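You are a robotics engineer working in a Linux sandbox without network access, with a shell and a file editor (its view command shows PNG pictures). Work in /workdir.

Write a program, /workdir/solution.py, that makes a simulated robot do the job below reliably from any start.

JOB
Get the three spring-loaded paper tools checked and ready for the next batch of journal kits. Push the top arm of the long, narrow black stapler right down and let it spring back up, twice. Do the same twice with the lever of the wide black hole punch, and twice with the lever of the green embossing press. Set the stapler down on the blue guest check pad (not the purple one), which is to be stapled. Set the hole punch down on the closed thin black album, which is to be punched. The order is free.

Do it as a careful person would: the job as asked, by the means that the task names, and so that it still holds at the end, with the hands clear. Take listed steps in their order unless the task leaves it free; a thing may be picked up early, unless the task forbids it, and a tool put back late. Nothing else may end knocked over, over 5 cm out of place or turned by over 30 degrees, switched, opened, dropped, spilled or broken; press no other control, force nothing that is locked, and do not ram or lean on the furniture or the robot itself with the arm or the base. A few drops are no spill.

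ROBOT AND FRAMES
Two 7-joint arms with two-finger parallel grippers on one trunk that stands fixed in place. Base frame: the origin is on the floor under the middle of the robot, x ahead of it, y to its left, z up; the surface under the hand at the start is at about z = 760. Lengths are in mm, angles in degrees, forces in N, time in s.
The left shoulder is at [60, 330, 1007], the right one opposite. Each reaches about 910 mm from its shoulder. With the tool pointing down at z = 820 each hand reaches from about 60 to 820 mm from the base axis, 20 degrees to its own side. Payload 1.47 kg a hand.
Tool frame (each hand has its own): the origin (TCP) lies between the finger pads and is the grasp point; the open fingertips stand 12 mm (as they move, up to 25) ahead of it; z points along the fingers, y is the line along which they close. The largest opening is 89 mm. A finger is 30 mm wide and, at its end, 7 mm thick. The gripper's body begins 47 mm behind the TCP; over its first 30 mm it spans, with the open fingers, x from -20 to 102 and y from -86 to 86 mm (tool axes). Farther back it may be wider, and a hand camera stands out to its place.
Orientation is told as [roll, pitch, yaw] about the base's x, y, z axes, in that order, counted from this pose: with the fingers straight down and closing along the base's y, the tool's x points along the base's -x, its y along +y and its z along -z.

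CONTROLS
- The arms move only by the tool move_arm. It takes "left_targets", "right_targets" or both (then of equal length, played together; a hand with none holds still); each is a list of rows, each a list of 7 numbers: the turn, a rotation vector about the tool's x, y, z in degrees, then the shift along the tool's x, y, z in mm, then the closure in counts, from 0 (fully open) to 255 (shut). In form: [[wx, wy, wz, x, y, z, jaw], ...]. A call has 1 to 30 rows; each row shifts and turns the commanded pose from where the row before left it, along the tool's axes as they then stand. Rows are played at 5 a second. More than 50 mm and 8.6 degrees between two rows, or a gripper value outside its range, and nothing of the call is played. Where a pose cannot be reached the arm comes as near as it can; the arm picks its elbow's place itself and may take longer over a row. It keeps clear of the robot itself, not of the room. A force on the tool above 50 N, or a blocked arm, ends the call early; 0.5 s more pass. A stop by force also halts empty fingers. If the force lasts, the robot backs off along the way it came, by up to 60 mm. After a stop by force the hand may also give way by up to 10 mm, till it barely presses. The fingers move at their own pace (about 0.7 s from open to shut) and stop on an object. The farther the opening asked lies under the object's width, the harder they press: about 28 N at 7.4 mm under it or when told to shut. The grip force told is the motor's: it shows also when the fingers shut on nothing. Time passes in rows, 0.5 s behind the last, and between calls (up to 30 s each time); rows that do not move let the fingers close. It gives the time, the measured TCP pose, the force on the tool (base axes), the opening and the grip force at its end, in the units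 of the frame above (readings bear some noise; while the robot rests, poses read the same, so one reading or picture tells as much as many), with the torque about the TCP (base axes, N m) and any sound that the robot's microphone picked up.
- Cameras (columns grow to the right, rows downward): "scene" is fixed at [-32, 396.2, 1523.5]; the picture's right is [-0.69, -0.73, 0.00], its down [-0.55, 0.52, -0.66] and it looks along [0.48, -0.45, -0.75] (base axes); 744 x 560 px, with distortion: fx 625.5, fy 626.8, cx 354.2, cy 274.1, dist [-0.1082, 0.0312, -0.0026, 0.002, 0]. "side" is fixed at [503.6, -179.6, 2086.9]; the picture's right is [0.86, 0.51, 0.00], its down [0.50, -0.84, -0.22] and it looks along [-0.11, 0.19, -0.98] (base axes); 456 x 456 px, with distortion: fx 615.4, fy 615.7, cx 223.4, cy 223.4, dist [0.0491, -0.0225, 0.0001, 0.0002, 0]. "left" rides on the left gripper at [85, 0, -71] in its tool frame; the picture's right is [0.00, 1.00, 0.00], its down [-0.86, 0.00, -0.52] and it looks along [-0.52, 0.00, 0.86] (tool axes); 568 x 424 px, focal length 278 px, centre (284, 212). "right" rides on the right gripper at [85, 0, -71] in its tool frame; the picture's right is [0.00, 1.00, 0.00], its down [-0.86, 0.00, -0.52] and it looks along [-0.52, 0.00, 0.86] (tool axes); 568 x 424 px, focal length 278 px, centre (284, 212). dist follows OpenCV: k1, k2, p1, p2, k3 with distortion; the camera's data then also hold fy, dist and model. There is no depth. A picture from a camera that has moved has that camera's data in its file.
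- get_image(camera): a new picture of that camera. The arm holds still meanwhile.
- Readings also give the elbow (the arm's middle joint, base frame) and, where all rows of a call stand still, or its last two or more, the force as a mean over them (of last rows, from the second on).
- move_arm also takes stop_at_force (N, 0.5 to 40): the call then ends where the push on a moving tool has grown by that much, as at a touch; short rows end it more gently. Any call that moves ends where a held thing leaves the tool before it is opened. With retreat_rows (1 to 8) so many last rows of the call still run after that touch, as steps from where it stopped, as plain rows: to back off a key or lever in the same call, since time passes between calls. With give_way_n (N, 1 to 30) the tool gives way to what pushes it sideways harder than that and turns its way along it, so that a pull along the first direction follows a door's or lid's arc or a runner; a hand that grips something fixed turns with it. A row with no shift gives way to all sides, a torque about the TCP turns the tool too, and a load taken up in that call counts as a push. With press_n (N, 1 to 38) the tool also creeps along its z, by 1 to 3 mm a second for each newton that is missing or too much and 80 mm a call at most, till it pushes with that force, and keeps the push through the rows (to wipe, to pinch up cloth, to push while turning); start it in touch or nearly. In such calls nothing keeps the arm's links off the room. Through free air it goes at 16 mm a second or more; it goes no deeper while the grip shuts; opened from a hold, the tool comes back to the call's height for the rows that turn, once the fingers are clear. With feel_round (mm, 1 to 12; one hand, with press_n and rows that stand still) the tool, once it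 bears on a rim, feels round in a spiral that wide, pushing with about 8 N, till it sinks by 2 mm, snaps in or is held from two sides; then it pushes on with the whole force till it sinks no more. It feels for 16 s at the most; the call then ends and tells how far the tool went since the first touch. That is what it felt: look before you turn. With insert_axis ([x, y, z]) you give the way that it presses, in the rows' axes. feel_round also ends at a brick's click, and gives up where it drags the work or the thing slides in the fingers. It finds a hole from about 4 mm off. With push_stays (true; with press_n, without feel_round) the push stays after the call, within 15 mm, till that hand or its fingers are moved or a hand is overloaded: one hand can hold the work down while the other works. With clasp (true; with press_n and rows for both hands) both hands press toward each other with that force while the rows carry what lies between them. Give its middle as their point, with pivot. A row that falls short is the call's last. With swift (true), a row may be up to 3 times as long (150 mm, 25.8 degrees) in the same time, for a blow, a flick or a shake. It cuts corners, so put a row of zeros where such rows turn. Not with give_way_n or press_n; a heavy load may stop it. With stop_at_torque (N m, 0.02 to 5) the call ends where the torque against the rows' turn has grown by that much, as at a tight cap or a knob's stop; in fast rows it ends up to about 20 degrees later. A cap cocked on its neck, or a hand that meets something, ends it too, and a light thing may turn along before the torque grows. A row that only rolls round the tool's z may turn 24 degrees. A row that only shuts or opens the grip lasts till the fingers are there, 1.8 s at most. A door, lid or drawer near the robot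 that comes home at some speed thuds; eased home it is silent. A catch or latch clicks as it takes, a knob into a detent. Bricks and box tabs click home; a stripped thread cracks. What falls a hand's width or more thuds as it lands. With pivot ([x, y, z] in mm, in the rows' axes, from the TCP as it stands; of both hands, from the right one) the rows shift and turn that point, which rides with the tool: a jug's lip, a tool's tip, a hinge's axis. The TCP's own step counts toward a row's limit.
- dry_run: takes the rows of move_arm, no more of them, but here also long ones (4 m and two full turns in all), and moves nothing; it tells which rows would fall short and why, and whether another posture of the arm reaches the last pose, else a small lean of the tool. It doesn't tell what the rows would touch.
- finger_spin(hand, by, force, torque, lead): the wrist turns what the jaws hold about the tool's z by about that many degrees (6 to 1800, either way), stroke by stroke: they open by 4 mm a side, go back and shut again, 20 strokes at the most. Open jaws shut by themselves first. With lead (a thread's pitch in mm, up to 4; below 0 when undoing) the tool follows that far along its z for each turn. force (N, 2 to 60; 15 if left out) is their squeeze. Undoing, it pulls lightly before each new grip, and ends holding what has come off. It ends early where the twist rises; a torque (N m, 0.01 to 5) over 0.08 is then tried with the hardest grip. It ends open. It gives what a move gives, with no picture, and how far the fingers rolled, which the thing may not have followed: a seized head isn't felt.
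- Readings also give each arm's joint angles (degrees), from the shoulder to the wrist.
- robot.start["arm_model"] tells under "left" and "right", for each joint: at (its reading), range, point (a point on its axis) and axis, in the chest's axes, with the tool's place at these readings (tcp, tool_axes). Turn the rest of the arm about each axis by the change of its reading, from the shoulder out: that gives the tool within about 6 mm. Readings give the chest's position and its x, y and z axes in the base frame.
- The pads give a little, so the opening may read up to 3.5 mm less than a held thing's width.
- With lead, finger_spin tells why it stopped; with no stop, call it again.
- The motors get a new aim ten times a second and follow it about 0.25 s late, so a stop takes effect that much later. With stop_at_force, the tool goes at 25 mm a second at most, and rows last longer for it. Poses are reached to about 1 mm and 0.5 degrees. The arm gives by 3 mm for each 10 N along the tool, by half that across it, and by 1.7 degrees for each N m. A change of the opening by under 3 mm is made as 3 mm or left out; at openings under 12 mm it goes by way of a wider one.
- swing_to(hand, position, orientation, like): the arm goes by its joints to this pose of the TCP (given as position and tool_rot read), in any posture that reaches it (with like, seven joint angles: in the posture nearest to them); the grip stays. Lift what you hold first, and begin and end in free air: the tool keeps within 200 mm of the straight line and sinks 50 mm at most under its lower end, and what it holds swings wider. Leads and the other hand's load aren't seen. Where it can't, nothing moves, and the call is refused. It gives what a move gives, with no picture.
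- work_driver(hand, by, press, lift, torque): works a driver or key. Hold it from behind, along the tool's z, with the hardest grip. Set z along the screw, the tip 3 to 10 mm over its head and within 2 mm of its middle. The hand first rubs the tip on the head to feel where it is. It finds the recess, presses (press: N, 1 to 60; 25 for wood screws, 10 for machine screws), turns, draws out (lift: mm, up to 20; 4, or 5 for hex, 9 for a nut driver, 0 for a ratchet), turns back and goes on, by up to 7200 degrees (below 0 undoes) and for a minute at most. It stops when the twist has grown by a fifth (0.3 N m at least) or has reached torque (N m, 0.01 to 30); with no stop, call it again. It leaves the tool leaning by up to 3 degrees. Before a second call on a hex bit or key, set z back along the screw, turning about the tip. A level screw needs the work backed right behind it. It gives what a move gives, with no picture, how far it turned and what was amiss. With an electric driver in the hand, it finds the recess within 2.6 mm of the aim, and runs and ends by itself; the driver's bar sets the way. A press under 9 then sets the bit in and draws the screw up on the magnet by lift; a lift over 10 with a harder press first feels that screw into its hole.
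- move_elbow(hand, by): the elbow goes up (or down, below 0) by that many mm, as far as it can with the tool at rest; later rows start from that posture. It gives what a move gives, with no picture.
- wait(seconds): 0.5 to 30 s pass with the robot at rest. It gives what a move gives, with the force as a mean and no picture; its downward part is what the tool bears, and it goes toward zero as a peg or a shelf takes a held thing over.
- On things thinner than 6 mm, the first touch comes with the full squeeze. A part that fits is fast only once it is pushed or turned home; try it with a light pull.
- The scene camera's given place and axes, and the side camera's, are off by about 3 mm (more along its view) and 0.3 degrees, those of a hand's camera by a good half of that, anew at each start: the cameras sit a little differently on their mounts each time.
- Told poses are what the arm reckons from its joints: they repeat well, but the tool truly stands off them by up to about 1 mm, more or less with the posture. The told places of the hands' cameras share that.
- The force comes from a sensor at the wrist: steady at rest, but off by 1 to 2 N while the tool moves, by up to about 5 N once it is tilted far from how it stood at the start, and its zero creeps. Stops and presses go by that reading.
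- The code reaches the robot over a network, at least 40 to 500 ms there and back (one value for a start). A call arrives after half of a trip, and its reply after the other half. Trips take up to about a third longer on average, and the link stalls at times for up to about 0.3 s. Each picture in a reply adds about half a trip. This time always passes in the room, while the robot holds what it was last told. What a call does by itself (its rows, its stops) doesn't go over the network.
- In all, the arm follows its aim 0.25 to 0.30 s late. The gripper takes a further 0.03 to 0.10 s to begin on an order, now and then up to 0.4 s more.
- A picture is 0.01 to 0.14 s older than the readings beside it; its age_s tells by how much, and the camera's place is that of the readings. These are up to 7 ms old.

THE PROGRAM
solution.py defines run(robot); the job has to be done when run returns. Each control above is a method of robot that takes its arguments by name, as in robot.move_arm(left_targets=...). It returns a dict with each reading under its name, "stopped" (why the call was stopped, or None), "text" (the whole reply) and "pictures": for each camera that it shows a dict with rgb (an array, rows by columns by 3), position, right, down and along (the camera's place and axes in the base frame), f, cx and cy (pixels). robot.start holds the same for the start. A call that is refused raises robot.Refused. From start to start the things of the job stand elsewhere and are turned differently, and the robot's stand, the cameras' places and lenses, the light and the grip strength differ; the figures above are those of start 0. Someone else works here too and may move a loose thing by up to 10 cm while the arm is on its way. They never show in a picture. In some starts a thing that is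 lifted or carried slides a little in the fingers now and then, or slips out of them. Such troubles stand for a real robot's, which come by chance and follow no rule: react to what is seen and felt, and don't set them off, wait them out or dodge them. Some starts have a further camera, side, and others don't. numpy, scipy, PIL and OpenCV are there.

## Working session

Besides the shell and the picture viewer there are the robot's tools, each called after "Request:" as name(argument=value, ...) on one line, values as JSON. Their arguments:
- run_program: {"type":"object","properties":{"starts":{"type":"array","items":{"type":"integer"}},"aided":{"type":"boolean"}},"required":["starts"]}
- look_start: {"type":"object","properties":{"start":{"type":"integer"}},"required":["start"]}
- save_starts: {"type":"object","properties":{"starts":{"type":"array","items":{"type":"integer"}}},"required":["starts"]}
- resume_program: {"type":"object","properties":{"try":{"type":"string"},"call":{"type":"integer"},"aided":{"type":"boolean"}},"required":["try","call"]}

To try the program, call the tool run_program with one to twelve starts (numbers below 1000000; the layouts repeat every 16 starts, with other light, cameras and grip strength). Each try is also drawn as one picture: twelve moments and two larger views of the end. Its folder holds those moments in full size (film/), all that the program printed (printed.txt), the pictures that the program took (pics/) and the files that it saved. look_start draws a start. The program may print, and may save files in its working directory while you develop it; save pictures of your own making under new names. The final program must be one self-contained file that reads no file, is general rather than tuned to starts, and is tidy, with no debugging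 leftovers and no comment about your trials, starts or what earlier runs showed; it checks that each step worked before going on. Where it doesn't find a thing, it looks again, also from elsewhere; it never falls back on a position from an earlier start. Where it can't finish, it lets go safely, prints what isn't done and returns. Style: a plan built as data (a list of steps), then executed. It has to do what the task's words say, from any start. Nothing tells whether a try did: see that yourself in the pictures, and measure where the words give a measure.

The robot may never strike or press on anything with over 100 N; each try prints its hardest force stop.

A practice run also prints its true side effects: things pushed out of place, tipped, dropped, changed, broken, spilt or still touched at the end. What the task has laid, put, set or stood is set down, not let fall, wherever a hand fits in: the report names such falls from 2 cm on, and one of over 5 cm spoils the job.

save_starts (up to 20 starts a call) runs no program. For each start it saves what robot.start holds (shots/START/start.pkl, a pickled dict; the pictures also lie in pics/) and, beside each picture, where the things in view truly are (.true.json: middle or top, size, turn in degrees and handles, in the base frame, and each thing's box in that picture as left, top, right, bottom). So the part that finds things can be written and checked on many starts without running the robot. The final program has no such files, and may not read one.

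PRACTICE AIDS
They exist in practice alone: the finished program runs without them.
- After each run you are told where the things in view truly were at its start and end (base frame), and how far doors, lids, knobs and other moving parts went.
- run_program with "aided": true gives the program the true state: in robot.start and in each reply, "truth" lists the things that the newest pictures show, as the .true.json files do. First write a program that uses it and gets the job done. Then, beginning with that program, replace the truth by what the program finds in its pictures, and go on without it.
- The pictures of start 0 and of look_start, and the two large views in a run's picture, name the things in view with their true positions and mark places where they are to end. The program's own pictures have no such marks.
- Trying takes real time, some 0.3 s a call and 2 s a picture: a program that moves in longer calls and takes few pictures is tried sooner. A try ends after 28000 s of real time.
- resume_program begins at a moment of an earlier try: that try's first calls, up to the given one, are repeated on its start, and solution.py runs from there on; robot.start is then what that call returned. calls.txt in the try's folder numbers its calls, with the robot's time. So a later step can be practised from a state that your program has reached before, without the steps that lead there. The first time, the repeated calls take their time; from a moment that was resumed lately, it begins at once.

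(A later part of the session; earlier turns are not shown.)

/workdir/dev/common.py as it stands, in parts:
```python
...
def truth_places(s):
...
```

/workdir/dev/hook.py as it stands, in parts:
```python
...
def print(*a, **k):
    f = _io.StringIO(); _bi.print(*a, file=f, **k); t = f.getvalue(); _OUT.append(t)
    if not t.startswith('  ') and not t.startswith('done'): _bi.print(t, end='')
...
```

```bash
cd /workdir; for s in 39 40 32; do echo "== $s"; awk '/swing/ {buf=""} {print}' runs/012_start$s/dev.txt | tail -75 | head -48 | cut -c1-190; done
```

```text
== 39
  see#33 hole punc v1 (408,135,760,-174) 0.93/0.45 err -2.9,-3.2,-0.5
   204.6 move_ l n=2 p=[400.6 221.2 841.8] F=[0.1 0.4 0. ] T=[-0.06, 0.01, -0.04] w=33.6    | ho [411. 138. 779.] y-174 t0 f760
  see#34 hole punc v1 (409,136,760,-175) 0.76/0.49 err -2.2,-2.5,-1.2
   208.9 move_ l n=6 p=[407.2 170.2 828.5] F=[ 0.1  0.4 -0.2] T=[-0.1, 0.01, -0.04] w=33.6    | ho [411. 138. 779.] y-174 t0 f760
   210.4 move_ l n=3 p=[407.3 170.1 828.1] F=[-0.1  0.5 -0.2] T=[0.05, 0.01, -0.01] w=9.1    | ho [412. 136. 781.] y-174 t1 f761
   212.7 move_ l n=4 p=[406.4 170.3 849.9] F=[ 0.1  0.6 -3.9] T=[0.04, 0.03, -0.05] w=9.1    | ho [412. 136. 803.] y-174 t1 f783
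   215.3 move_ l n=5 p=[408.4 148.9 860.4] F=[-0.1  0.6 -3.8] T=[0.06, 0.03, -0.01] w=9.1    | ho [414. 115. 814.] y-174 t1 f793
   218.4 move_ l n=5 p=[412.2 106.  860.2] F=[-0.2  0.7 -4. ] T=[0.03, 0.02, 0.01] w=9.1    | ho [417.  72. 814.] y-174 t1 f793
   221.7 move_ l n=5 p=[416.6  63.2 860.1] F=[-0.3  0.8 -4.4] T=[0.01, 0.01, 0.01] w=9.1    | ho [421.  29. 814.] y-175 t1 f793
   224.8 move_ l n=5 p=[420.6  19.6 860.2] F=[ 0.1  0.3 -4.1] T=[0.02, 0.03, -0.04] w=9.1    | ho [424. -14. 814.] y-176 t1 f793
   227.9 move_ l n=5 p=[424.1 -23.3 859.9] F=[-0.3  0.4 -4.4] T=[-0.03, 0.0, 0.02] w=9.1    | ho [428. -57. 813.] y-176 t1 f793
   231.1 move_ l n=5 p=[428.9 -66.8 860.1] F=[ 0.   0.4 -4. ] T=[0.03, 0.01, -0.02] w=9.1    | ho [ 432. -101.  814.] y-177 t1 f793
   234.0 move_ l n=5 p=[462.4 -80.  859.8] F=[-0.2  0.4 -3.8] T=[0.05, 0.0, 0.0] w=9.1    | ho [ 465. -114.  813.] y-178 t1 f793
   237.1 move_ l n=5 p=[505.7 -83.8 859.7] F=[ 0.1  0.5 -4. ] T=[0.03, 0.02, -0.04] w=9.1    | ho [ 508. -118.  813.] y-178 t1 f793
  see#38 black alb v4 (679,-136,760,88) 1.06/0.51 err 2.9,-2.0,-0.2
   242.1 move_ l n=5 p=[549.4 -87.8 860. ] F=[-0.2  0.4 -4. ] T=[0.03, 0.0, -0.01] w=9.1    | ho [ 551. -122.  814.] y-179 t1 f793
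   245.3 move_ l n=5 p=[592.5 -92.1 860.6] F=[-0.5 -0.1 -4.3] T=[0.04, 0.02, 0.02] w=9.1    | ho [ 594. -126.  814.] y-180 t1 f794
   248.4 move_ l n=5 p=[635.8 -95.5 859.8] F=[-0.3  0.2 -3.9] T=[0.07, -0.01, 0.02] w=9.1    | ho [ 637. -130.  814.] y180 t1 f793
   251.6 move_ l n=5 p=[679.7 -99.9 860.3] F=[-0.1  0.7 -4.2] T=[0.0, 0.01, 0.0] w=9.1    | ho [ 680. -135.  814.] y179 t1 f794
  see#42 black alb v4 (673,-137,760,87) 0.77/0.17 err -2.8,-3.1,-0.6
   255.4 move_ l n=4 p=[679.9 -99.6 844.4] F=[ 0.2  0.3 -3.8] T=[0.08, 0.01, -0.04] w=9.1    | ho [ 681. -134.  798.] y179 t1 f778
   257.0 move_ l n=4 p=[680.  -99.7 842.4] F=[-0.1  0.5 -3.8] T=[0.06, 0.0, 0.0] w=9.1    | ho [ 681. -134.  796.] y179 t1 f776
   258.5 move_ l n=4 p=[679.9 -99.8 840.5] F=[ 0.1  0.2 -3.8] T=[0.08, 0.0, -0.03] w=9.1    | ho [ 681. -134.  794.] y179 t1 f774
   260.1 move_ l n=4 p=[679.9 -99.8 838.6] F=[ 0.1  0.2 -3.7] T=[0.07, 0.0, -0.01] w=9.1    | ho [ 681. -134.  792.] y179 t1 f772
   261.7 move_ l n=4 p=[680.  -99.9 838.4] F=[ 0.4  0.3 -1.8] T=[0.08, 0.09, -0.01] w=9.1    | ho [ 681. -134.  792.] y179 t1 f772
   263.3 move_ l n=4 p=[ 680.  -100.1  836.7] F=[ 0.8 -0.4  1.1] T=[0.05, 0.21, 0.03] w=9.1    | ho [ 681. -134.  791.] y179 t0 f772
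   265.4 move_ l n=3 p=[ 680.  -100.1  837. ] F=[0.  0.3 0.1] T=[-0.03, 0.01, -0.02] w=33.6    | ho [ 680. -134.  791.] y179 t0 f772
   269.0 move_ l n=2 p=[682.3 -32.5 852.4] F=[-0.4  0.2 -0.3] T=[-0.1, -0.01, 0.03] w=33.6   
   271.0 move_ l n=6 p=[681.8 -32.4 979.5] F=[-0.2  0.4 -0.5] T=[-0.11, 0.01, 0.0] w=33.6   
   273.8 swing l n=0 p=[ 379.4  450.3 1130.2] F=[ 0.1  0.4 -0.1] T=[-0.1, 0.02, -0.06] w=33.6 [ -46.  -27.  -10.  133.   54.   94. -111.]  
   275.5 move_ l n=3 p=[ 379.6  450.2 1130.2] F=[ 0.1  0.5 -0.3] T=[-0.11, 0.0, -0.06] w=88.9   
  see#46 black alb v4 (677,-137,760,87) 1.03/0.33 err 1.2,-3.1,-0.6
  see#46 blue gues v4 (733,-0,768,-125) 0.78/0.57 err 3.0,-3.1,0.8
  see#46 embossing v4 (485,-281,760,-90) 0.67/0.37 err -0.1,-0.7,-0.3
  see#46 hole punc v4 (684,-135,772,179) 0.80/0.52 err 3.9,-1.1,0.1
  see#46 stapler v4 (560,128,760,-96) 0.90/0.69 err 0.3,-1.2,0.3
   283.1 swing l n=0 p=[562.6 151.1 980.5] F=[-0.3  0.4 -0.2] T=[-0.07, -0.04, 0.02] w=88.9 [ 10.  10.  -1. 105.  28.  66. -98.]  
   284.9 move_ l n=3 p=[563.4 151.8 980. ] F=[-0.1  0.2 -0.5] T=[-0.06, -0.02, 0.0] w=72.1   
  see#47 stapler v1 (558,129,760,-96) 1.02/0.93 err -1.7,0.1,0.3
   287.0 move_ l n=3 p=[561.1 153.9 909.4] F=[-0.3  0.3 -0.1] T=[-0.04, -0.04, 0.01] w=72.1   
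  see#48 stapler v1 (558,129,760,-96) 0.94/0.85 err -1.7,0.4,0.3
   289.9 move_ l n=2 p=[561.5 153.6 868.5] F=[-0.1  0.3 -0.1] T=[-0.04, -0.01, 0.01] w=72.1    | st [560. 129. 776.] y-96 t0 f760
  see#49 stapler v1 (558,131,760,-96) 0.94/0.86 err -1.7,2.1,0.3
   294.8 move_ l n=6 p=[559.4 135.4 803.5] F=[-0.1  0.3 -0.1] T=[-0.04, -0.02, 0.0] w=72.1    | st [560. 129. 776.] y-96 t0 f760
   296.6 move_ l n=3 p=[559.4 135.5 803.7] F=[-0.2  0.4  0.3] T=[-0.01, 0.03, -0.02] w=35.3    | st [559. 129. 776.] y-96 t0 f760
   298.9 move_ l n=4 p=[559.5 135.6 825.1] F=[ 0.   0.3 -2.5] T=[0.0, -0.01, -0.03] w=35.3    | st [559. 129. 798.] y-96 t0 f781
   301.5 move_ l n=5 p=[574.5 121.4 837. ] F=[ 0.1  0.1 -2.4] T=[0.02, 0.02, -0.02] w=35.3    | st [575. 115. 810.] y-90 t1 f793
   304.4 move_ l n=5 p=[606.2  98.3 837.6] F=[ 0.   0.4 -2.6] T=[-0.04, 0.01, -0.02] w=35.3    | st [608.  92. 810.] y-79 t1 f794
== 40
  see#20 hole punc v1 (438,116,760,-167) 0.85/0.29 err -0.7,0.4,-0.7
   140.1 move_ l n=3 p=[418.5 201.1 909.7] F=[ 1.2 -1.1 -0.9] T=[-0.07, 0.02, -0.14] w=34.0   
  see#21 hole punc v1 (438,116,760,-167) 0.89/0.43 err -0.7,-0.3,-0.7
   143.9 move_ l n=2 p=[418.5 200.1 841.6] F=[ 0.6 -1.1 -0.7] T=[-0.06, 0.01, -0.05] w=34.0    | ho [439. 116. 779.] y-166 t0 f760
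  see#22 hole punc v1 (438,116,760,-166) 0.69/0.51 err -0.7,0.3,-0.3
   147.8 move_ l n=6 p=[430.6 150.4 829.2] F=[ 0.9 -1.  -0.8] T=[-0.08, 0.01, -0.09] w=34.0    | ho [439. 116. 779.] y-166 t0 f760
   149.4 move_ l n=3 p=[430.4 150.4 828.2] F=[ 1.4 -1.1 -0.6] T=[0.09, 0.07, -0.17] w=9.2    | ho [440. 115. 781.] y-166 t1 f761
   151.5 move_ l n=4 p=[430.6 149.8 850.3] F=[ 0.9 -1.1 -4.4] T=[0.1, 0.06, -0.08] w=9.2    | ho [440. 115. 803.] y-166 t1 f783
   154.0 move_ l n=5 p=[448.1 138.7 860.4] F=[ 1.1 -0.9 -4.3] T=[0.1, 0.06, -0.13] w=9.2    | ho [457. 104. 813.] y-167 t1 f793
   156.8 move_ l n=5 p=[483.3 114.9 860.3] F=[ 1.1 -0.9 -4.6] T=[0.04, 0.06, -0.13] w=9.2    | ho [491.  79. 813.] y-169 t1 f793
   159.7 move_ l n=5 p=[518.6  92.1 860.9] F=[ 1.  -0.9 -4.3] T=[0.1, 0.05, -0.12] w=9.2    | ho [525.  56. 814.] y-171 t1 f794
   162.6 move_ l n=5 p=[553.8  68.1 860.7] F=[ 0.7 -1.2 -4.2] T=[0.11, 0.04, -0.07] w=9.2    | ho [560.  32. 814.] y-172 t1 f793
   165.6 move_ l n=5 p=[588.9  44.9 860.7] F=[ 0.6 -1.3 -4.4] T=[0.1, 0.04, -0.06] w=9.2    | ho [593.   9. 814.] y-175 t1 f793
  see#26 black alb v4 (727,-84,760,88) 0.92/0.37 err 1.5,0.1,-0.4
   169.6 move_ l n=5 p=[624.   21.2 860.5] F=[ 1.  -1.3 -4.6] T=[0.06, 0.04, -0.14] w=9.2    | ho [627. -15. 814.] y-176 t1 f793
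   172.5 move_ l n=5 p=[659.5  -2.8 860.5] F=[ 0.7 -1.1 -4.4] T=[0.1, 0.04, -0.12] w=9.2    | ho [662. -39. 814.] y-178 t1 f793
   175.4 move_ l n=5 p=[693.9 -25.9 860.9] F=[ 1.2 -1.3 -4.3] T=[0.12, 0.05, -0.17] w=9.2    | ho [695. -62. 814.] y-180 t1 f794
   178.3 move_ l n=5 p=[729.8 -50.3 860.2] F=[ 0.4 -1.1 -4.1] T=[0.15, 0.01, -0.08] w=9.2    | ho [730. -86. 813.] y178 t1 f793
  see#30 black alb v4 (725,-85,760,88) 0.98/0.31 err -0.5,-1.4,0.1
   181.2 move_ l n=4 p=[730.  -49.7 844.6] F=[ 0.8 -0.9 -4.3] T=[0.1, 0.03, -0.13] w=9.2    | ho [730. -86. 798.] y178 t1 f777
   182.7 move_ l n=4 p=[730.1 -50.1 843.8] F=[ 0.8 -1.3 -3.9] T=[0.17, 0.03, -0.13] w=9.2    | ho [730. -86. 797.] y178 t1 f776
   184.1 move_ l n=4 p=[730.2 -50.2 841.6] F=[ 0.8 -1.6 -4.3] T=[0.12, 0.02, -0.12] w=9.2    | ho [730. -86. 795.] y178 t1 f774
   185.5 move_ l n=4 p=[730.1 -50.3 839.7] F=[ 0.8 -1.6 -4. ] T=[0.16, 0.03, -0.12] w=9.2    | ho [730. -86. 793.] y178 t1 f773
   186.9 move_ l n=4 p=[730.3 -50.3 838.8] F=[ 1.7 -1.4 -1.3] T=[0.18, 0.13, -0.15] w=9.2    | ho [730. -86. 792.] y178 t1 f772
   188.3 move_ l n=4 p=[730.3 -50.6 837.4] F=[ 1.7 -1.8  1.4] T=[0.06, 0.25, -0.08] w=9.2    | ho [730. -86. 791.] y178 t0 f772
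   190.1 move_ l n=3 p=[730.2 -50.6 837.6] F=[ 0.7 -1.4 -0.3] T=[0.0, 0.03, -0.11] w=34.0    | ho [730. -86. 791.] y178 t0 f772
   193.5 move_ l n=2 p=[732.4  18.3 853.7] F=[ 0.9 -1.3 -0.5] T=[0.0, 0.02, -0.14] w=34.0   
   195.5 move_ l n=6 p=[732.   16.8 980.3] F=[ 1.  -1.3 -0.8] T=[-0.07, 0.05, -0.17] w=34.0   
   198.2 swing l n=0 p=[ 379.5  450.4 1129.9] F=[ 1.5 -0.9 -0.6] T=[0.0, 0.06, -0.07] w=34.0 [ -46.  -27.  -10.  133.   54.   94. -111.]  
   199.8 move_ l n=3 p=[ 379.7  450.5 1129.9] F=[ 1.5 -0.1 -0.5] T=[-0.04, 0.07, -0.14] w=88.8   
  see#34 black alb v4 (728,-84,760,88) 1.16/0.23 err 2.2,-0.1,0.1
  see#34 blue gues v4 (782,53,768,-125) 0.87/0.58 err 2.5,0.4,0.6
  see#34 embossing v4 (538,-231,760,-90) 0.67/0.36 err 3.1,-0.6,0.1
  see#34 hole punc v4 (733,-88,772,178) 0.64/0.45 err 3.0,-1.9,-0.3
  see#34 stapler v4 (572,336,760,150) 0.77/0.66 err 1.6,-1.3,-0.7
   206.8 swing l n=0 p=[550.5 347.7 979.4] F=[ 0.5 -0.2 -0.6] T=[0.01, 0.04, 0.0] w=88.8 [ -6.  -9.  -0. 132.  23.  39. -52.]  
   208.2 move_ l n=3 p=[550.5 347.4 979.8] F=[ 0.4  0.1 -0.4] T=[-0.04, 0.04, -0.02] w=72.0   
  see#35 stapler v1 (569,337,760,152) 0.80/0.66 err -1.1,-0.1,0.8
   209.9 move_ l n=3 p=[548.2 348.3 911. ] F=[ 0.2  0.1 -0.8] T=[-0.03, 0.0, -0.01] w=72.0   
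  see#36 stapler v1 (569,337,760,152) 0.74/0.59 err -1.1,0.1,0.5
   212.4 move_ l n=2 p=[548.1 348.2 869.8] F=[ 0.6 -0.1 -0.3] T=[0.0, 0.08, 0.0] w=72.0    | st [570. 337. 776.] y151 t0 f760
  see#37 stapler v1 (569,338,760,150) 0.83/0.62 err -1.1,1.2,-0.6
   216.8 move_ l n=6 p=[565.8 339.8 804.1] F=[ 0.5  0.2 -0.5] T=[-0.04, 0.05, -0.04] w=72.0    | st [570. 337. 776.] y151 t0 f760
   218.4 move_ l n=3 p=[565.7 339.8 804.4] F=[ 0.4 -0.2 -0.5] T=[-0.03, 0.0, -0.06] w=35.2    | st [570. 338. 776.] y151 t0 f760
   220.5 move_ l n=4 p=[566.2 340.2 826.1] F=[ 0.4  0.1 -2.8] T=[-0.02, 0.02, 0.0] w=35.2    | st [570. 338. 798.] y151 t0 f781
   223.1 move_ l n=5 p=[578.6 321.6 838.2] F=[ 0.5  0.  -3.1] T=[-0.02, 0.01, -0.01] w=35.2    | st [583. 320. 810.] y152 t0 f794
   225.9 move_ l n=5 p=[603.9 288.4 838.7] F=[ 0.4 -0.1 -3.1] T=[-0.02, 0.01, 0.0] w=35.2    | st [608. 286. 810.] y151 t0 f794
   228.8 move_ l n=5 p=[629.1 255.5 838.6] F=[ 0.4 -0.1 -3.1] T=[0.0, -0.01, 0.0] w=35.2    | st [635. 252. 809.] y150 t4 f788
== 32
   154.1 move_ r n=3 p=[385.6  -4.6 909.7] F=[-0.2  0.2  0.1] T=[-0.01, -0.03, 0.03] w=33.8   
  see#27 hole punc v1 (301,12,760,80) 0.71/0.41 err -0.3,-1.3,0.6
   157.9 move_ r n=2 p=[385.1  -4.  841.1] F=[-0.5 -0.2 -0.1] T=[-0.01, -0.02, -0.02] w=33.8    | ho [301.  13. 779.] y79 t0 f760
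  see#28 hole punc v1 (302,12,760,80) 0.71/0.45 err 1.2,-1.3,1.4
   161.7 move_ r n=6 p=[335.6   6.  828.2] F=[-0.4 -0.1 -0.1] T=[-0.01, -0.02, -0.02] w=33.8    | ho [301.  13. 779.] y79 t0 f760
   163.3 move_ r n=3 p=[335.4   5.9 827.5] F=[-0.4  0.  -0.1] T=[-0.05, -0.15, -0.01] w=9.4    | ho [300.  14. 780.] y79 t1 f760
   165.3 move_ r n=4 p=[335.5   5.6 850.4] F=[-0.5 -0.1 -3.9] T=[-0.03, -0.14, -0.04] w=9.4    | ho [300.  14. 803.] y79 t1 f783
   167.8 move_ r n=5 p=[353.4  -5.2 860.3] F=[-0.5 -0.2 -3.9] T=[-0.04, -0.14, -0.04] w=9.4    | ho [319.   7. 813.] y72 t1 f793
   170.7 move_ r n=5 p=[390.2 -25.1 860.3] F=[-0.5 -0.1 -3.9] T=[-0.07, -0.14, -0.05] w=9.4    | ho [359.  -7. 813.] y60 t1 f793
   173.5 move_ r n=5 p=[425.4 -45.  859.8] F=[-0.7 -0.1 -3.9] T=[-0.08, -0.12, -0.05] w=9.4    | ho [399. -20. 812.] y49 t1 f793
   176.2 move_ r n=5 p=[458.7 -63.9 859.8] F=[-0.8  0.3 -3.8] T=[-0.12, -0.11, -0.05] w=9.4    | ho [438. -34. 813.] y37 t1 f792
  see#32 black alb v4 (575,-87,760,88) 1.04/0.75 err -0.9,-2.9,-0.4
   179.9 move_ r n=5 p=[492.8 -81.5 860.2] F=[-0.5 -0.1 -3.9] T=[-0.11, -0.07, -0.06] w=9.4    | ho [478. -48. 813.] y25 t1 f793
   182.6 move_ r n=5 p=[525.2 -98.2 859.7] F=[-0.7  0.2 -3.5] T=[-0.18, -0.07, -0.07] w=9.4    | ho [518. -63. 812.] y14 t1 f793
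   185.2 move_ r n=5 p=[ 557.3 -113.3  860.4] F=[-0.4  0.1 -3.8] T=[-0.14, -0.03, -0.05] w=9.4    | ho [557. -77. 813.] y2 t1 f793
   187.1 move_ r n=4 p=[ 573.2 -120.3  860.1] F=[-0.3  0.3 -3.9] T=[-0.14, 0.0, -0.03] w=9.4    | ho [576. -84. 812.] y-4 t1 f793
  see#36 black alb v4 (575,-84,760,88) 1.06/0.44 err -0.9,-0.1,-0.4
   189.7 move_ r n=4 p=[ 573.6 -120.   844. ] F=[-0.4  0.  -3.9] T=[-0.13, -0.02, -0.03] w=9.4    | ho [577. -84. 796.] y-4 t1 f777
   191.1 move_ r n=4 p=[ 573.6 -119.7  842.4] F=[-0.5  0.1 -3.9] T=[-0.11, -0.02, -0.04] w=9.4    | ho [577. -84. 795.] y-4 t1 f775
   192.5 move_ r n=4 p=[ 573.5 -119.7  840.5] F=[-0.4  0.  -4.1] T=[-0.09, -0.02, -0.03] w=9.4    | ho [577. -84. 793.] y-4 t1 f773
   193.9 move_ r n=4 p=[ 573.7 -119.3  839.1] F=[-0.7  0.6 -2.6] T=[-0.1, 0.07, -0.05] w=9.4    | ho [577. -83. 792.] y-4 t1 f772
   195.3 move_ r n=4 p=[ 573.8 -119.2  838.2] F=[-0.3  0.8  0.3] T=[-0.09, 0.07, -0.02] w=9.4    | ho [577. -83. 791.] y-4 t0 f772
   196.7 move_ r n=4 p=[ 573.7 -119.6  837.8] F=[-0.5  0.7  3.4] T=[0.09, 0.09, -0.03] w=9.4    | ho [577. -83. 791.] y-4 t0 f772
   199.2 move_ r n=3 p=[ 573.4 -119.6  838.9] F=[-0.4  0.2 -0.3] T=[0.03, -0.03, -0.05] w=33.8    | ho [577. -83. 791.] y-4 t0 f772
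   202.5 move_ r n=2 p=[ 570.2 -186.8  853. ] F=[-0.4  0.3 -0.1] T=[0.0, -0.02, -0.03] w=33.8   
   204.4 move_ r n=6 p=[ 570.6 -185.8  980. ] F=[-0.5  0.1 -0.2] T=[0.02, -0.04, -0.05] w=33.8   
   206.5 swing r n=0 p=[ 379.7 -450.2 1129.7] F=[-0.1  0.1 -0.4] T=[0.03, -0.06, 0.01] w=33.8 [ -44.  -27.  -12.  133.   54.   93. -110.]  
   208.1 move_ r n=3 p=[ 380.2 -450.2 1130.1] F=[-0.2  0.1 -0.4] T=[0.03, -0.05, 0.0] w=88.6   
  see#40 black alb v4 (575,-84,760,88) 1.16/0.23 err -0.9,-0.1,-0.4
  see#40 blue gues v4 (630,50,768,-125) 0.90/0.60 err -0.1,-2.5,0.8
  see#40 embossing v4 (383,-233,760,-90) 0.73/0.46 err -2.2,-2.7,0.0
  see#40 hole punc v4 (577,-85,772,-5) 0.61/0.39 err -0.3,-1.8,-1.1
  see#40 stapler v4 (367,239,760,-138) 0.89/0.68 err -1.2,-2.2,-0.3
   214.5 swing l n=0 p=[384.8 254.7 980.5] F=[-0.7 -1.1 -0.6] T=[0.11, -0.05, -0.02] w=88.9 [   6.  -12.   -5.  128.   16.   84. -141.]  
   215.9 move_ l n=3 p=[384.7 254.9 980.5] F=[-0.4 -1.  -0.4] T=[0.11, -0.03, -0.02] w=72.0   
  see#41 stapler v1 (364,240,760,-138) 0.98/0.84 err -4.0,-0.5,0.4
   217.5 move_ l n=3 p=[381.9 256.6 909.1] F=[-0.3 -0.8 -0.2] T=[0.08, -0.04, -0.02] w=72.0   
  see#42 stapler v1 (364,239,760,-139) 0.92/0.75 err -3.7,-1.8,-0.6
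   220.0 move_ l n=2 p=[382.4 254.7 868.4] F=[-0.5 -0.9 -0.6] T=[0.09, -0.05, -0.01] w=72.0    | st [368. 241. 776.] y-138 t0 f760
  see#43 stapler v1 (365,240,760,-138) 0.97/0.75 err -3.4,-1.5,-0.3
   224.4 move_ l n=6 p=[367.5 242.8 803.7] F=[-0.3 -1.1 -0.4] T=[0.12, -0.02, -0.03] w=72.0    | st [368. 241. 776.] y-138 t0 f760
   226.0 move_ l n=3 p=[367.7 242.2 804. ] F=[ 0.7 -1.1  0.4] T=[0.15, -0.03, -0.02] w=35.3    | st [367. 241. 776.] y-138 t1 f760
   228.1 move_ l n=4 p=[367.3 242.8 825.7] F=[-0.3 -0.7 -3.1] T=[0.06, -0.03, -0.02] w=35.3    | st [367. 242. 797.] y-138 t1 f781
   230.4 move_ l n=5 p=[381.4 233.3 837.3] F=[-0.2 -0.7 -2.9] T=[0.07, -0.02, -0.01] w=35.3    | st [381. 232. 809.] y-132 t1 f792
   233.1 move_ l n=5 p=[410.5 212.3 837.6] F=[ 0.  -0.9 -2.9] T=[0.1, 0.0, -0.02] w=35.3    | st [411. 211. 810.] y-120 t1 f793
   235.7 move_ l n=5 p=[439.3 191.7 837.5] F=[-0.4 -0.5 -3.1] T=[0.03, -0.05, 0.02] w=35.3    | st [440. 191. 809.] y-109 t1 f793
   238.3 move_ l n=5 p=[467.6 170.8 837.6] F=[-0.3  0.  -2.8] T=[-0.02, -0.04, 0.03] w=35.3    | st [469. 170. 810.] y-97 t1 f792
   240.9 move_ l n=5 p=[496.2 149.7 837.6] F=[ 0.1 -0.2 -2.5] T=[0.02, 0.01, 0.0] w=35.3    | st [498. 149. 810.] y-86 t1 f793
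```

```bash
cd /workdir; tail -30 runs/012_start40/dev.txt | cut -c1-200; ls runs/012_start40; cat runs/012_start40/printed.txt
```

```text
   223.1 move_ l n=5 p=[578.6 321.6 838.2] F=[ 0.5  0.  -3.1] T=[-0.02, 0.01, -0.01] w=35.2    | st [583. 320. 810.] y152 t0 f794
   225.9 move_ l n=5 p=[603.9 288.4 838.7] F=[ 0.4 -0.1 -3.1] T=[-0.02, 0.01, 0.0] w=35.2    | st [608. 286. 810.] y151 t0 f794
   228.8 move_ l n=5 p=[629.1 255.5 838.6] F=[ 0.4 -0.1 -3.1] T=[0.0, -0.01, 0.0] w=35.2    | st [635. 252. 809.] y150 t4 f788
   231.7 move_ l n=5 p=[654.  221.5 838.8] F=[ 0.3 -0.1 -2.6] T=[0.01, 0.03, 0.01] w=35.2    | st [660. 218. 809.] y149 t4 f788
   234.6 move_ l n=5 p=[679.5 188.4 838.9] F=[ 0.1 -0.1 -2.6] T=[0.01, -0.01, 0.01] w=35.2    | st [686. 185. 809.] y148 t4 f788
  see#41 blue gues v4 (782,53,768,-125) 0.87/0.60 err 2.2,-0.4,0.6
   238.8 move_ l n=5 p=[704.5 155.5 839.4] F=[ 0.4  0.2 -2.8] T=[-0.04, 0.02, -0.01] w=35.2    | st [711. 152. 809.] y148 t4 f789
   241.6 move_ l n=5 p=[729.8 121.9 839.3] F=[ 0.1  0.1 -2.9] T=[-0.05, -0.02, -0.01] w=35.2    | st [736. 119. 810.] y147 t4 f789
   244.5 move_ l n=5 p=[754.7  88.9 839.4] F=[ 0.3 -0.2 -2.6] T=[0.01, 0.03, -0.01] w=35.2    | st [761.  85. 810.] y146 t4 f789
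   247.4 move_ l n=5 p=[780.   55.8 839.3] F=[ 0.4  0.  -2.9] T=[-0.02, 0.02, 0.0] w=35.2    | st [786.  52. 810.] y145 t4 f789
  see#45 blue gues v4 (781,53,768,-127) 0.54/0.32 err 0.7,-0.4,-0.6
   250.5 move_ l n=4 p=[780.3  55.5 824.1] F=[ 0.4  0.  -0.9] T=[0.05, 0.07, -0.03] w=35.2    | st [787.  52. 794.] y145 t4 f774
   251.9 move_ l n=4 p=[780.2  55.4 823. ] F=[ 1.1 -0.7  0.4] T=[0.14, 0.18, -0.01] w=35.2    | st [786.  52. 793.] y145 t3 f773
   253.3 move_ l n=4 p=[780.1  55.3 820.9] F=[ 1.2 -1.   0.5] T=[0.16, 0.13, 0.0] w=35.2    | st [785.  53. 791.] y145 t2 f773
   254.7 move_ l n=4 p=[779.8  55.7 819.2] F=[ 0.5 -0.5  0.5] T=[0.12, 0.1, -0.01] w=35.2    | st [785.  53. 790.] y145 t1 f774
   256.3 move_ l n=3 p=[780.6  55.7 818.4] F=[ 0.1 -0.2 -0.1] T=[0.03, 0.01, 0.0] w=71.6    | st [785.  53. 790.] y145 t1 f773
   260.5 move_ l n=3 p=[758.6  71.2 903. ] F=[ 0.3 -0.2  0.1] T=[0.04, 0.05, 0.01] w=71.6   
   261.9 move_ l n=4 p=[758.4  71.4 982.1] F=[ 0.5 -0.1 -1. ] T=[-0.03, 0.02, -0.01] w=71.6   
   264.4 swing l n=0 p=[ 379.4  449.7 1130.2] F=[ 1.2 -0.5 -0.3] T=[0.0, 0.04, -0.09] w=71.6 [ -46.  -27.  -10.  133.   54.   94. -111.]  
   265.8 move_ l n=3 p=[ 379.7  450.  1130.2] F=[ 1.4 -0.4 -0.8] T=[-0.05, 0.03, -0.11] w=88.8   
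  see#49 black alb v4 (728,-84,760,88) 1.17/0.29 err 2.5,-0.1,0.1
  see#49 blue gues v4 (781,55,768,-125) 0.77/0.49 err 1.7,0.6,1.4
  see#49 embossing v4 (538,-231,760,-90) 0.67/0.36 err 3.1,-0.6,0.1
  see#49 hole punc v4 (733,-88,772,178) 0.63/0.45 err 3.0,-1.9,-0.3
  see#49 stapler v4 (786,53,774,145) 0.95/0.72 err 1.5,-0.4,0.4
done: work the lever of the stapler 2 times
done: work the lever of the hole punch 2 times
done: work the lever of the embossing press 2 times
done: set the hole punch on the black album
done: set the stapler on the blue guest check pad
calls.txt
dev.txt
film
film.png
log.pkl
pics
printed.txt
solution.py
```

```bash
cd /workdir; cat dev/t_ord.py; cat dev/t_tilt.py; cat dev/sub.py; cat dev/common.py | head -60
```

```text
import sys,time; sys.path.insert(0,'/workdir/dev')
from common import *
from sol import *
def best(models,K,L,sup):
    goals={a:(seat(sup,K[sup],a),c) for a,c in L.turns}
    obs={t:p for t,p in K.items() if t not in (L.thing,PAD,ALBUM)}
    cs=plan_carries(models,L,K[L.thing],goals,obs)
    if not cs: return 'NONE'
    c=cs[0]; m=models[c.hand]
    j=m.follow(c.posture,line(overhead(c.grip.entry_pose(K[L.thing])),c.grip.pose(K[L.thing])))[-1]
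    pl,tr=clear_route(m,j,L,c.grip,K[L.thing],goals[c.angle][0],obs)
    K[L.thing]=goals[c.angle][0]
    return f'{c.hand[0]}{c.grip.lean:3.0f} c{c.cost:.1f} z{pl[0].z-760 if pl else -1:3.0f}'
if __name__=='__main__':
  for s in map(int,sys.argv[1:]):
    d,_=load(s); T=truth_places(s); models={h:ArmModel(d,h) for h in HANDS}
    K={th:T[th.name] for th in THINGS}; a=best(models,K,STAPLER_LOAD,PAD); b=best(models,K,PUNCH_LOAD,ALBUM)
    K={th:T[th.name] for th in THINGS}; c=best(models,K,PUNCH_LOAD,ALBUM); e=best(models,K,STAPLER_LOAD,PAD)
    print(f'{s:2d} st-first: S {a} | P {b}   pu-first: P {c} | S {e}',flush=True)
import re,glob,sys,numpy as np
for f in sorted(glob.glob('/workdir/runs/*/dev.txt')):
    if len(sys.argv)>1 and not re.search(sys.argv[1],f): continue
    L=open(f).read().split('\n')
    for i,l in enumerate(L):
        if re.search(r'n=3 .*w=4[2-6]\.',l) and not re.search(r'w=4[2-6]\.',L[i-1]):
            errs=[x.split(') ')[1] for x in L[max(i-8,0):i] if 'see#' in x and 'hole' in x]
            g=lambda x:(np.array(re.search(r'p=\[(.*?)\]',x)[1].split(),float),np.array(re.search(r'ho \[(.*?)\]',x)[1].split(),float) if 'ho [' in x else None)
            (p0,c0),(p1,c1)=g(L[i-1]),g(l)
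            if c0 is None or c1 is None: continue
            yaw=np.radians(float(re.search(r'\] y(-?\d+)',L[i-1])[1])); ax=np.array([np.cos(yaw),np.sin(yaw),0])
            print(f.split('/')[-2],l.split()[2],'along %.0f->%.0f z %.1f'%(abs((p0-c0)@ax),abs((p1-c1)@ax),p0[2]),'tilt',[re.search(r' t(\d+)',x)[1] for x in L[i+1:i+3] if ' ho [' in x],' | '.join(e.replace('err ','') for e in errs))
def sub(p,a,b):
    p='/workdir/'+p; s=open(p).read(); assert s.count(a)==1,(p,s.count(a),a); open(p,'w').write(s.replace(a,b))
def between(p,a,b,new):
    p='/workdir/'+p; s=open(p).read(); i=s.index(a); j=s.index(b,i) if b else len(s); open(p,'w').write(s[:i]+new+s[j:])
import pickle, json, glob, os, numpy as np, cv2
def load(s):
    d=pickle.load(open(f'/workdir/shots/{s}/start.pkl','rb'))
    T={}
    for f in sorted(glob.glob(f'/workdir/shots/{s}/pics/*.true.json')):
        for t in json.load(open(f))['things']:
            T.setdefault(t['name'],t)
    return d,T
def save(name,rgb):
    cv2.imwrite(f'/workdir/view/{name}.png',np.ascontiguousarray(rgb[...,::-1]))
def tile(ims,cols):
    h=max(i.shape[0] for i in ims); w=max(i.shape[1] for i in ims)
    rows=(len(ims)+cols-1)//cols
    out=np.zeros((rows*h,cols*w,3),np.uint8)
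    for k,i in enumerate(ims):
        out[(k//cols)*h:(k//cols)*h+i.shape[0],(k%cols)*w:(k%cols)*w+i.shape[1]]=i
    return out
def project(p,X):
    d=np.asarray(X,float)-p['position']
    z=d@p['along']; x=d@p['right']/z; y=d@p['down']/z
    if 'dist' in p:
        k1,k2,p1,p2,k3=p['dist']; r2=x*x+y*y; g=1+k1*r2+k2*r2**2+k3*r2**3
        x,y=x*g+2*p1*x*y+p2*(r2+2*x*x),y*g+p1*(r2+2*y*y)+2*p2*x*y
    return np.stack([p['f']*x+p['cx'],p.get('fy',p['f'])*y+p['cy']],-1)
def Rz(a):
    c,s=np.cos(np.radians(a)),np.sin(np.radians(a)); return np.array([[c,-s,0],[s,c,0],[0,0,1]])
def rect(p,O,U,V,ur,vr,sc=5,gamma=.6,grid=10):
    u=np.arange(ur[0],ur[1],1/sc); v=np.arange(vr[1],vr[0],-1/sc)
    X=np.asarray(O)+u[None,:,None]*np.asarray(U)+v[:,None,None]*np.asarray(V)
    m=project(p,X).astype(np.float32)
    im=cv2.remap(p['rgb'],m[...,0],m[...,1],cv2.INTER_CUBIC)
    im=(255*(im/255.)**gamma).astype(np.uint8)
    if grid:
      for a in range(int(np.ceil(ur[0]/grid))*grid,ur[1],grid):
        for b in range(int(np.ceil(vr[0]/grid))*grid,vr[1],grid):
            cv2.circle(im,(int((a-ur[0])*sc),int((vr[1]-b)*sc)),2 if a*b==0 else 1,(255,0,0) if a*b==0 else (0,255,0),-1)
        if a%20==0: cv2.putText(im,str(a),(int((a-ur[0])*sc)-8,12),0,.4,(255,255,0),1)
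      for b in range(int(np.ceil(vr[0]/grid))*grid,vr[1],grid):
        cv2.putText(im,str(b),(0,int((vr[1]-b)*sc)+4),0,.4,(255,255,0),1)
    return im
def truth_places(s):
    import sol
    out={}
    for f in sorted(glob.glob(f'/workdir/shots/{s}/pics/*.true.json')):
        for t in json.load(open(f))['things']:
            n=t['name']
            if n=='guest check pad':
                if t['centre'][2]<768: continue
                n='blue guest check pad'
            for th in sol.THINGS:
                if th.name==n: out[n]=sol.Place(t['centre'][0],t['centre'][1],760+th.rests_at,t['yaw'])
    return out
def overlay(view,rgb,thing,place,zoom=3,half=110):
    c=view.project(place.origin+[0,0,25]); r=int(half*view.pixels_per_mm(place.origin))
    z=zoom*100/(2*r)
    M=np.array([[z,0,-(c[0]-r)*z],[0,z,-(c[1]-r)*z]])
    im=(rgb*(0.6+0.4*view.clear[...,None])).astype(np.uint8)
    im=cv2.warpAffine(im,M,(zoom*100,zoom*100),flags=cv2.INTER_CUBIC); im=(255*(im/255.)**.7).astype(np.uint8)
    for tint,parts in thing.looks:
        P,px,n=view.outline(parts,place,5/z)
```

```bash
cd /workdir
cat > dev/t_lay.py <<'E'
import sys; sys.path.insert(0,'/workdir/dev')
from common import *
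for s in range(16):
    T=truth_places(s)
    print(s,' | '.join(f"{n[:7]} {p.x:4.0f},{p.y:4.0f},{p.yaw:4.0f}" for n,p in sorted(T.items())))
E
python dev/t_lay.py; OMP_NUM_THREADS=1 python dev/t_tilt.py | cut -c1-200
```

```text
0 black a  576, -84,  88 | blue gu  630,  53,-126 | embossi  385,-230, -90 | hole pu  321,  62,  73 | stapler  368, 241,-138
1 black a  776,-184,  88 | blue gu  830, -47,-126 | embossi  585,-330, -90 | hole pu  497,-195, -73 | stapler  636, 114, 156
2 black a  812, -72, -79 | blue gu  680, 103,-126 | embossi  435,-180, -90 | hole pu  352,  73,  10 | stapler  359, 226,-126
3 black a  879,-123,  79 | blue gu  830,  53,-126 | embossi  585,-230, -90 | hole pu  472, -81, 165 | stapler  622,  61, 132
4 black a  626, -84,  88 | blue gu  680,  53,-126 | embossi  435,-230, -90 | hole pu  400, -69,-166 | stapler  324, 112,  35
5 black a  637,-216,  87 | blue gu  680, -47,-126 | embossi  435,-330, -90 | hole pu  422, -28, 155 | stapler  339, 269,  28
6 black a  676,-184,  88 | blue gu  730, -47,-126 | embossi  485,-330, -90 | hole pu  374,  33,  66 | stapler  500, 188,  94
7 black a  676,-134,  88 | blue gu  730,   3,-126 | embossi  485,-280, -90 | hole pu  393,  42,-178 | stapler  559, 130, -95
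8 black a  726, -84,  88 | blue gu  780,  53,-126 | embossi  535,-230, -90 | hole pu  439, 117,-166 | stapler  570, 337, 151
9 black a  726, -34,  88 | blue gu  780, 103,-126 | embossi  535,-180, -90 | hole pu  446, 125,  28 | stapler  569, 427,  76
10 black a  718, -75,  92 | blue gu  730, 103,-126 | embossi  485,-180, -90 | hole pu  487, 134, -13 | stapler  437, 421,  95
11 black a  626, -84,  88 | blue gu  680,  53,-126 | embossi  435,-230, -90 | hole pu  465, -28, -83 | stapler  412, 378, -35
12 black a  652,-230,-180 | blue gu  730, -47,-126 | embossi  485,-330, -90 | hole pu  483,-117,  20 | stapler  373, 153,-114
13 black a  726, -84,  88 | blue gu  780,  53,-126 | embossi  535,-230, -90 | hole pu  441, -42,  22 | stapler  510, 138, 140
14 black a  805, -30, 108 | blue gu  780, 153,-126 | embossi  535,-130, -90 | hole pu  528, 278, 153 | stapler  520, 448, -41
15 black a  670,-134,  83 | blue gu  630,  53,-126 | embossi  385,-230, -90 | hole pu  408, -79,-146 | stapler  391, 125, -67
009_start19 r along 60->64 z 803.4 tilt ['5', '10'] 1.11/0.61 1.7,0.5,-0.2 | 1.12/0.49 1.7,0.2,-0.6 | 0.93/0.38 0.9,0.2,-0.6
009_start20 l along 64->66 z 804.3 tilt ['4', '4'] 0.90/0.56 4.4,-0.5,-0.1 | 0.91/0.44 5.2,-0.2,-0.1 | 0.62/0.36 0.4,-2.5,-3.1
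009_start21 r along 56->60 z 802.1 tilt ['5', '6'] 1.13/0.28 -0.7,3.6,0.3 | 1.08/0.44 -1.8,2.9,-0.1 | 0.99/0.33 -0.2,2.1,-0.1
009_start24 l along 60->64 z 803.9 tilt ['5', '7'] 0.95/0.47 0.4,0.5,-0.6 | 0.97/0.37 1.2,0.5,0.1 | 0.96/0.23 1.5,0.0,-0.3
009_start27 l along 56->61 z 801.3 tilt ['3', '3'] 1.04/0.62 1.5,-0.5,1.1 | 1.08/0.50 1.8,-1.6,0.6 | 1.04/0.39 1.3,-1.6,0.2
009_start30 l along 60->65 z 804.5 tilt ['5', '4'] 1.06/0.57 2.6,-0.1,-0.3 | 1.01/0.46 2.6,-0.8,0.1 | 0.74/0.35 3.2,-0.4,1.5
009_start30 l along 62->65 z 804.8 tilt ['5', '9'] 1.08/0.57 2.8,-0.1,-0.8 | 1.03/0.45 2.3,-0.4,-0.3 | 0.74/0.34 2.0,-0.1,1.1
010_start38 l along 58->62 z 802.1 tilt ['3', '2'] 0.90/0.63 -1.0,1.5,-0.9 | 0.86/0.47 -0.1,1.5,-0.4 | 0.80/0.33 -1.2,0.1,-0.4
010_start41 l along 59->63 z 802.2 tilt ['3', '4'] 0.95/0.63 -2.9,1.5,-0.4 | 0.95/0.48 -2.4,1.2,0.0 | 0.82/0.29 -0.9,1.5,0.8
010_start44 l along 62->66 z 804.2 tilt ['0', '0'] 0.79/0.67 0.6,1.3,-0.1 | 0.78/0.46 0.9,1.3,-0.4 | 0.81/0.26 -1.2,0.6,0.9
011_start36 l along 63->66 z 804.6 tilt ['3', '3'] 0.93/0.51 0.3,-0.6,0.2 | 0.92/0.43 0.7,-0.3,0.2 | 0.88/0.34 -0.5,-0.8,0.2
011_start37 r along 60->63 z 802.4 tilt ['2', '2'] 0.99/0.60 0.3,-0.5,0.0 | 0.98/0.41 -0.0,-0.2,-0.3 | 0.79/0.34 0.4,0.5,0.9
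011_start39 r along 62->65 z 805.5 tilt ['2', '2'] 0.97/0.58 2.0,-0.6,0.7 | 0.99/0.50 2.3,-0.3,-0.0 | 0.95/0.35 1.3,-0.6,0.1
011_start39 l along 59->64 z 803.7 tilt ['10', '10'] 0.92/0.62 0.2,0.4,-0.2 | 0.73/0.44 0.2,0.4,0.5 | 0.64/0.24 -0.1,0.1,4.5
011_start40 l along 62->64 z 803.8 tilt ['7', '3'] 0.84/0.58 0.2,-0.2,-1.7 | 0.74/0.37 0.6,-1.5,0.6 | 0.65/0.24 -0.8,-0.4,2.6
011_start40 r along 64->68 z 804.4 tilt ['6', '6'] 0.88/0.51 -0.6,-0.2,-0.3 | 0.87/0.37 0.2,0.1,0.4 | 0.82/0.21 -2.4,-0.2,-0.7
011_start40 l along 61->66 z 804.2 tilt ['11', '11'] 0.78/0.53 0.6,-0.8,-0.2 | 0.69/0.42 0.9,-0.8,0.8 | 0.61/0.33 -0.4,-1.1,2.8
011_start42 r along 62->65 z 804.5 tilt ['0', '1'] 0.89/0.41 0.5,2.2,0.3 | 0.91/0.38 0.2,2.2,0.3 | 0.71/0.36 1.3,1.4,-0.5
011_start44 l along 63->65 z 804.1 tilt ['1', '1'] 0.77/0.48 0.4,1.5,0.2 | 0.76/0.35 1.1,1.8,-0.2 | 0.81/0.26 -1.3,0.5,1.0
```

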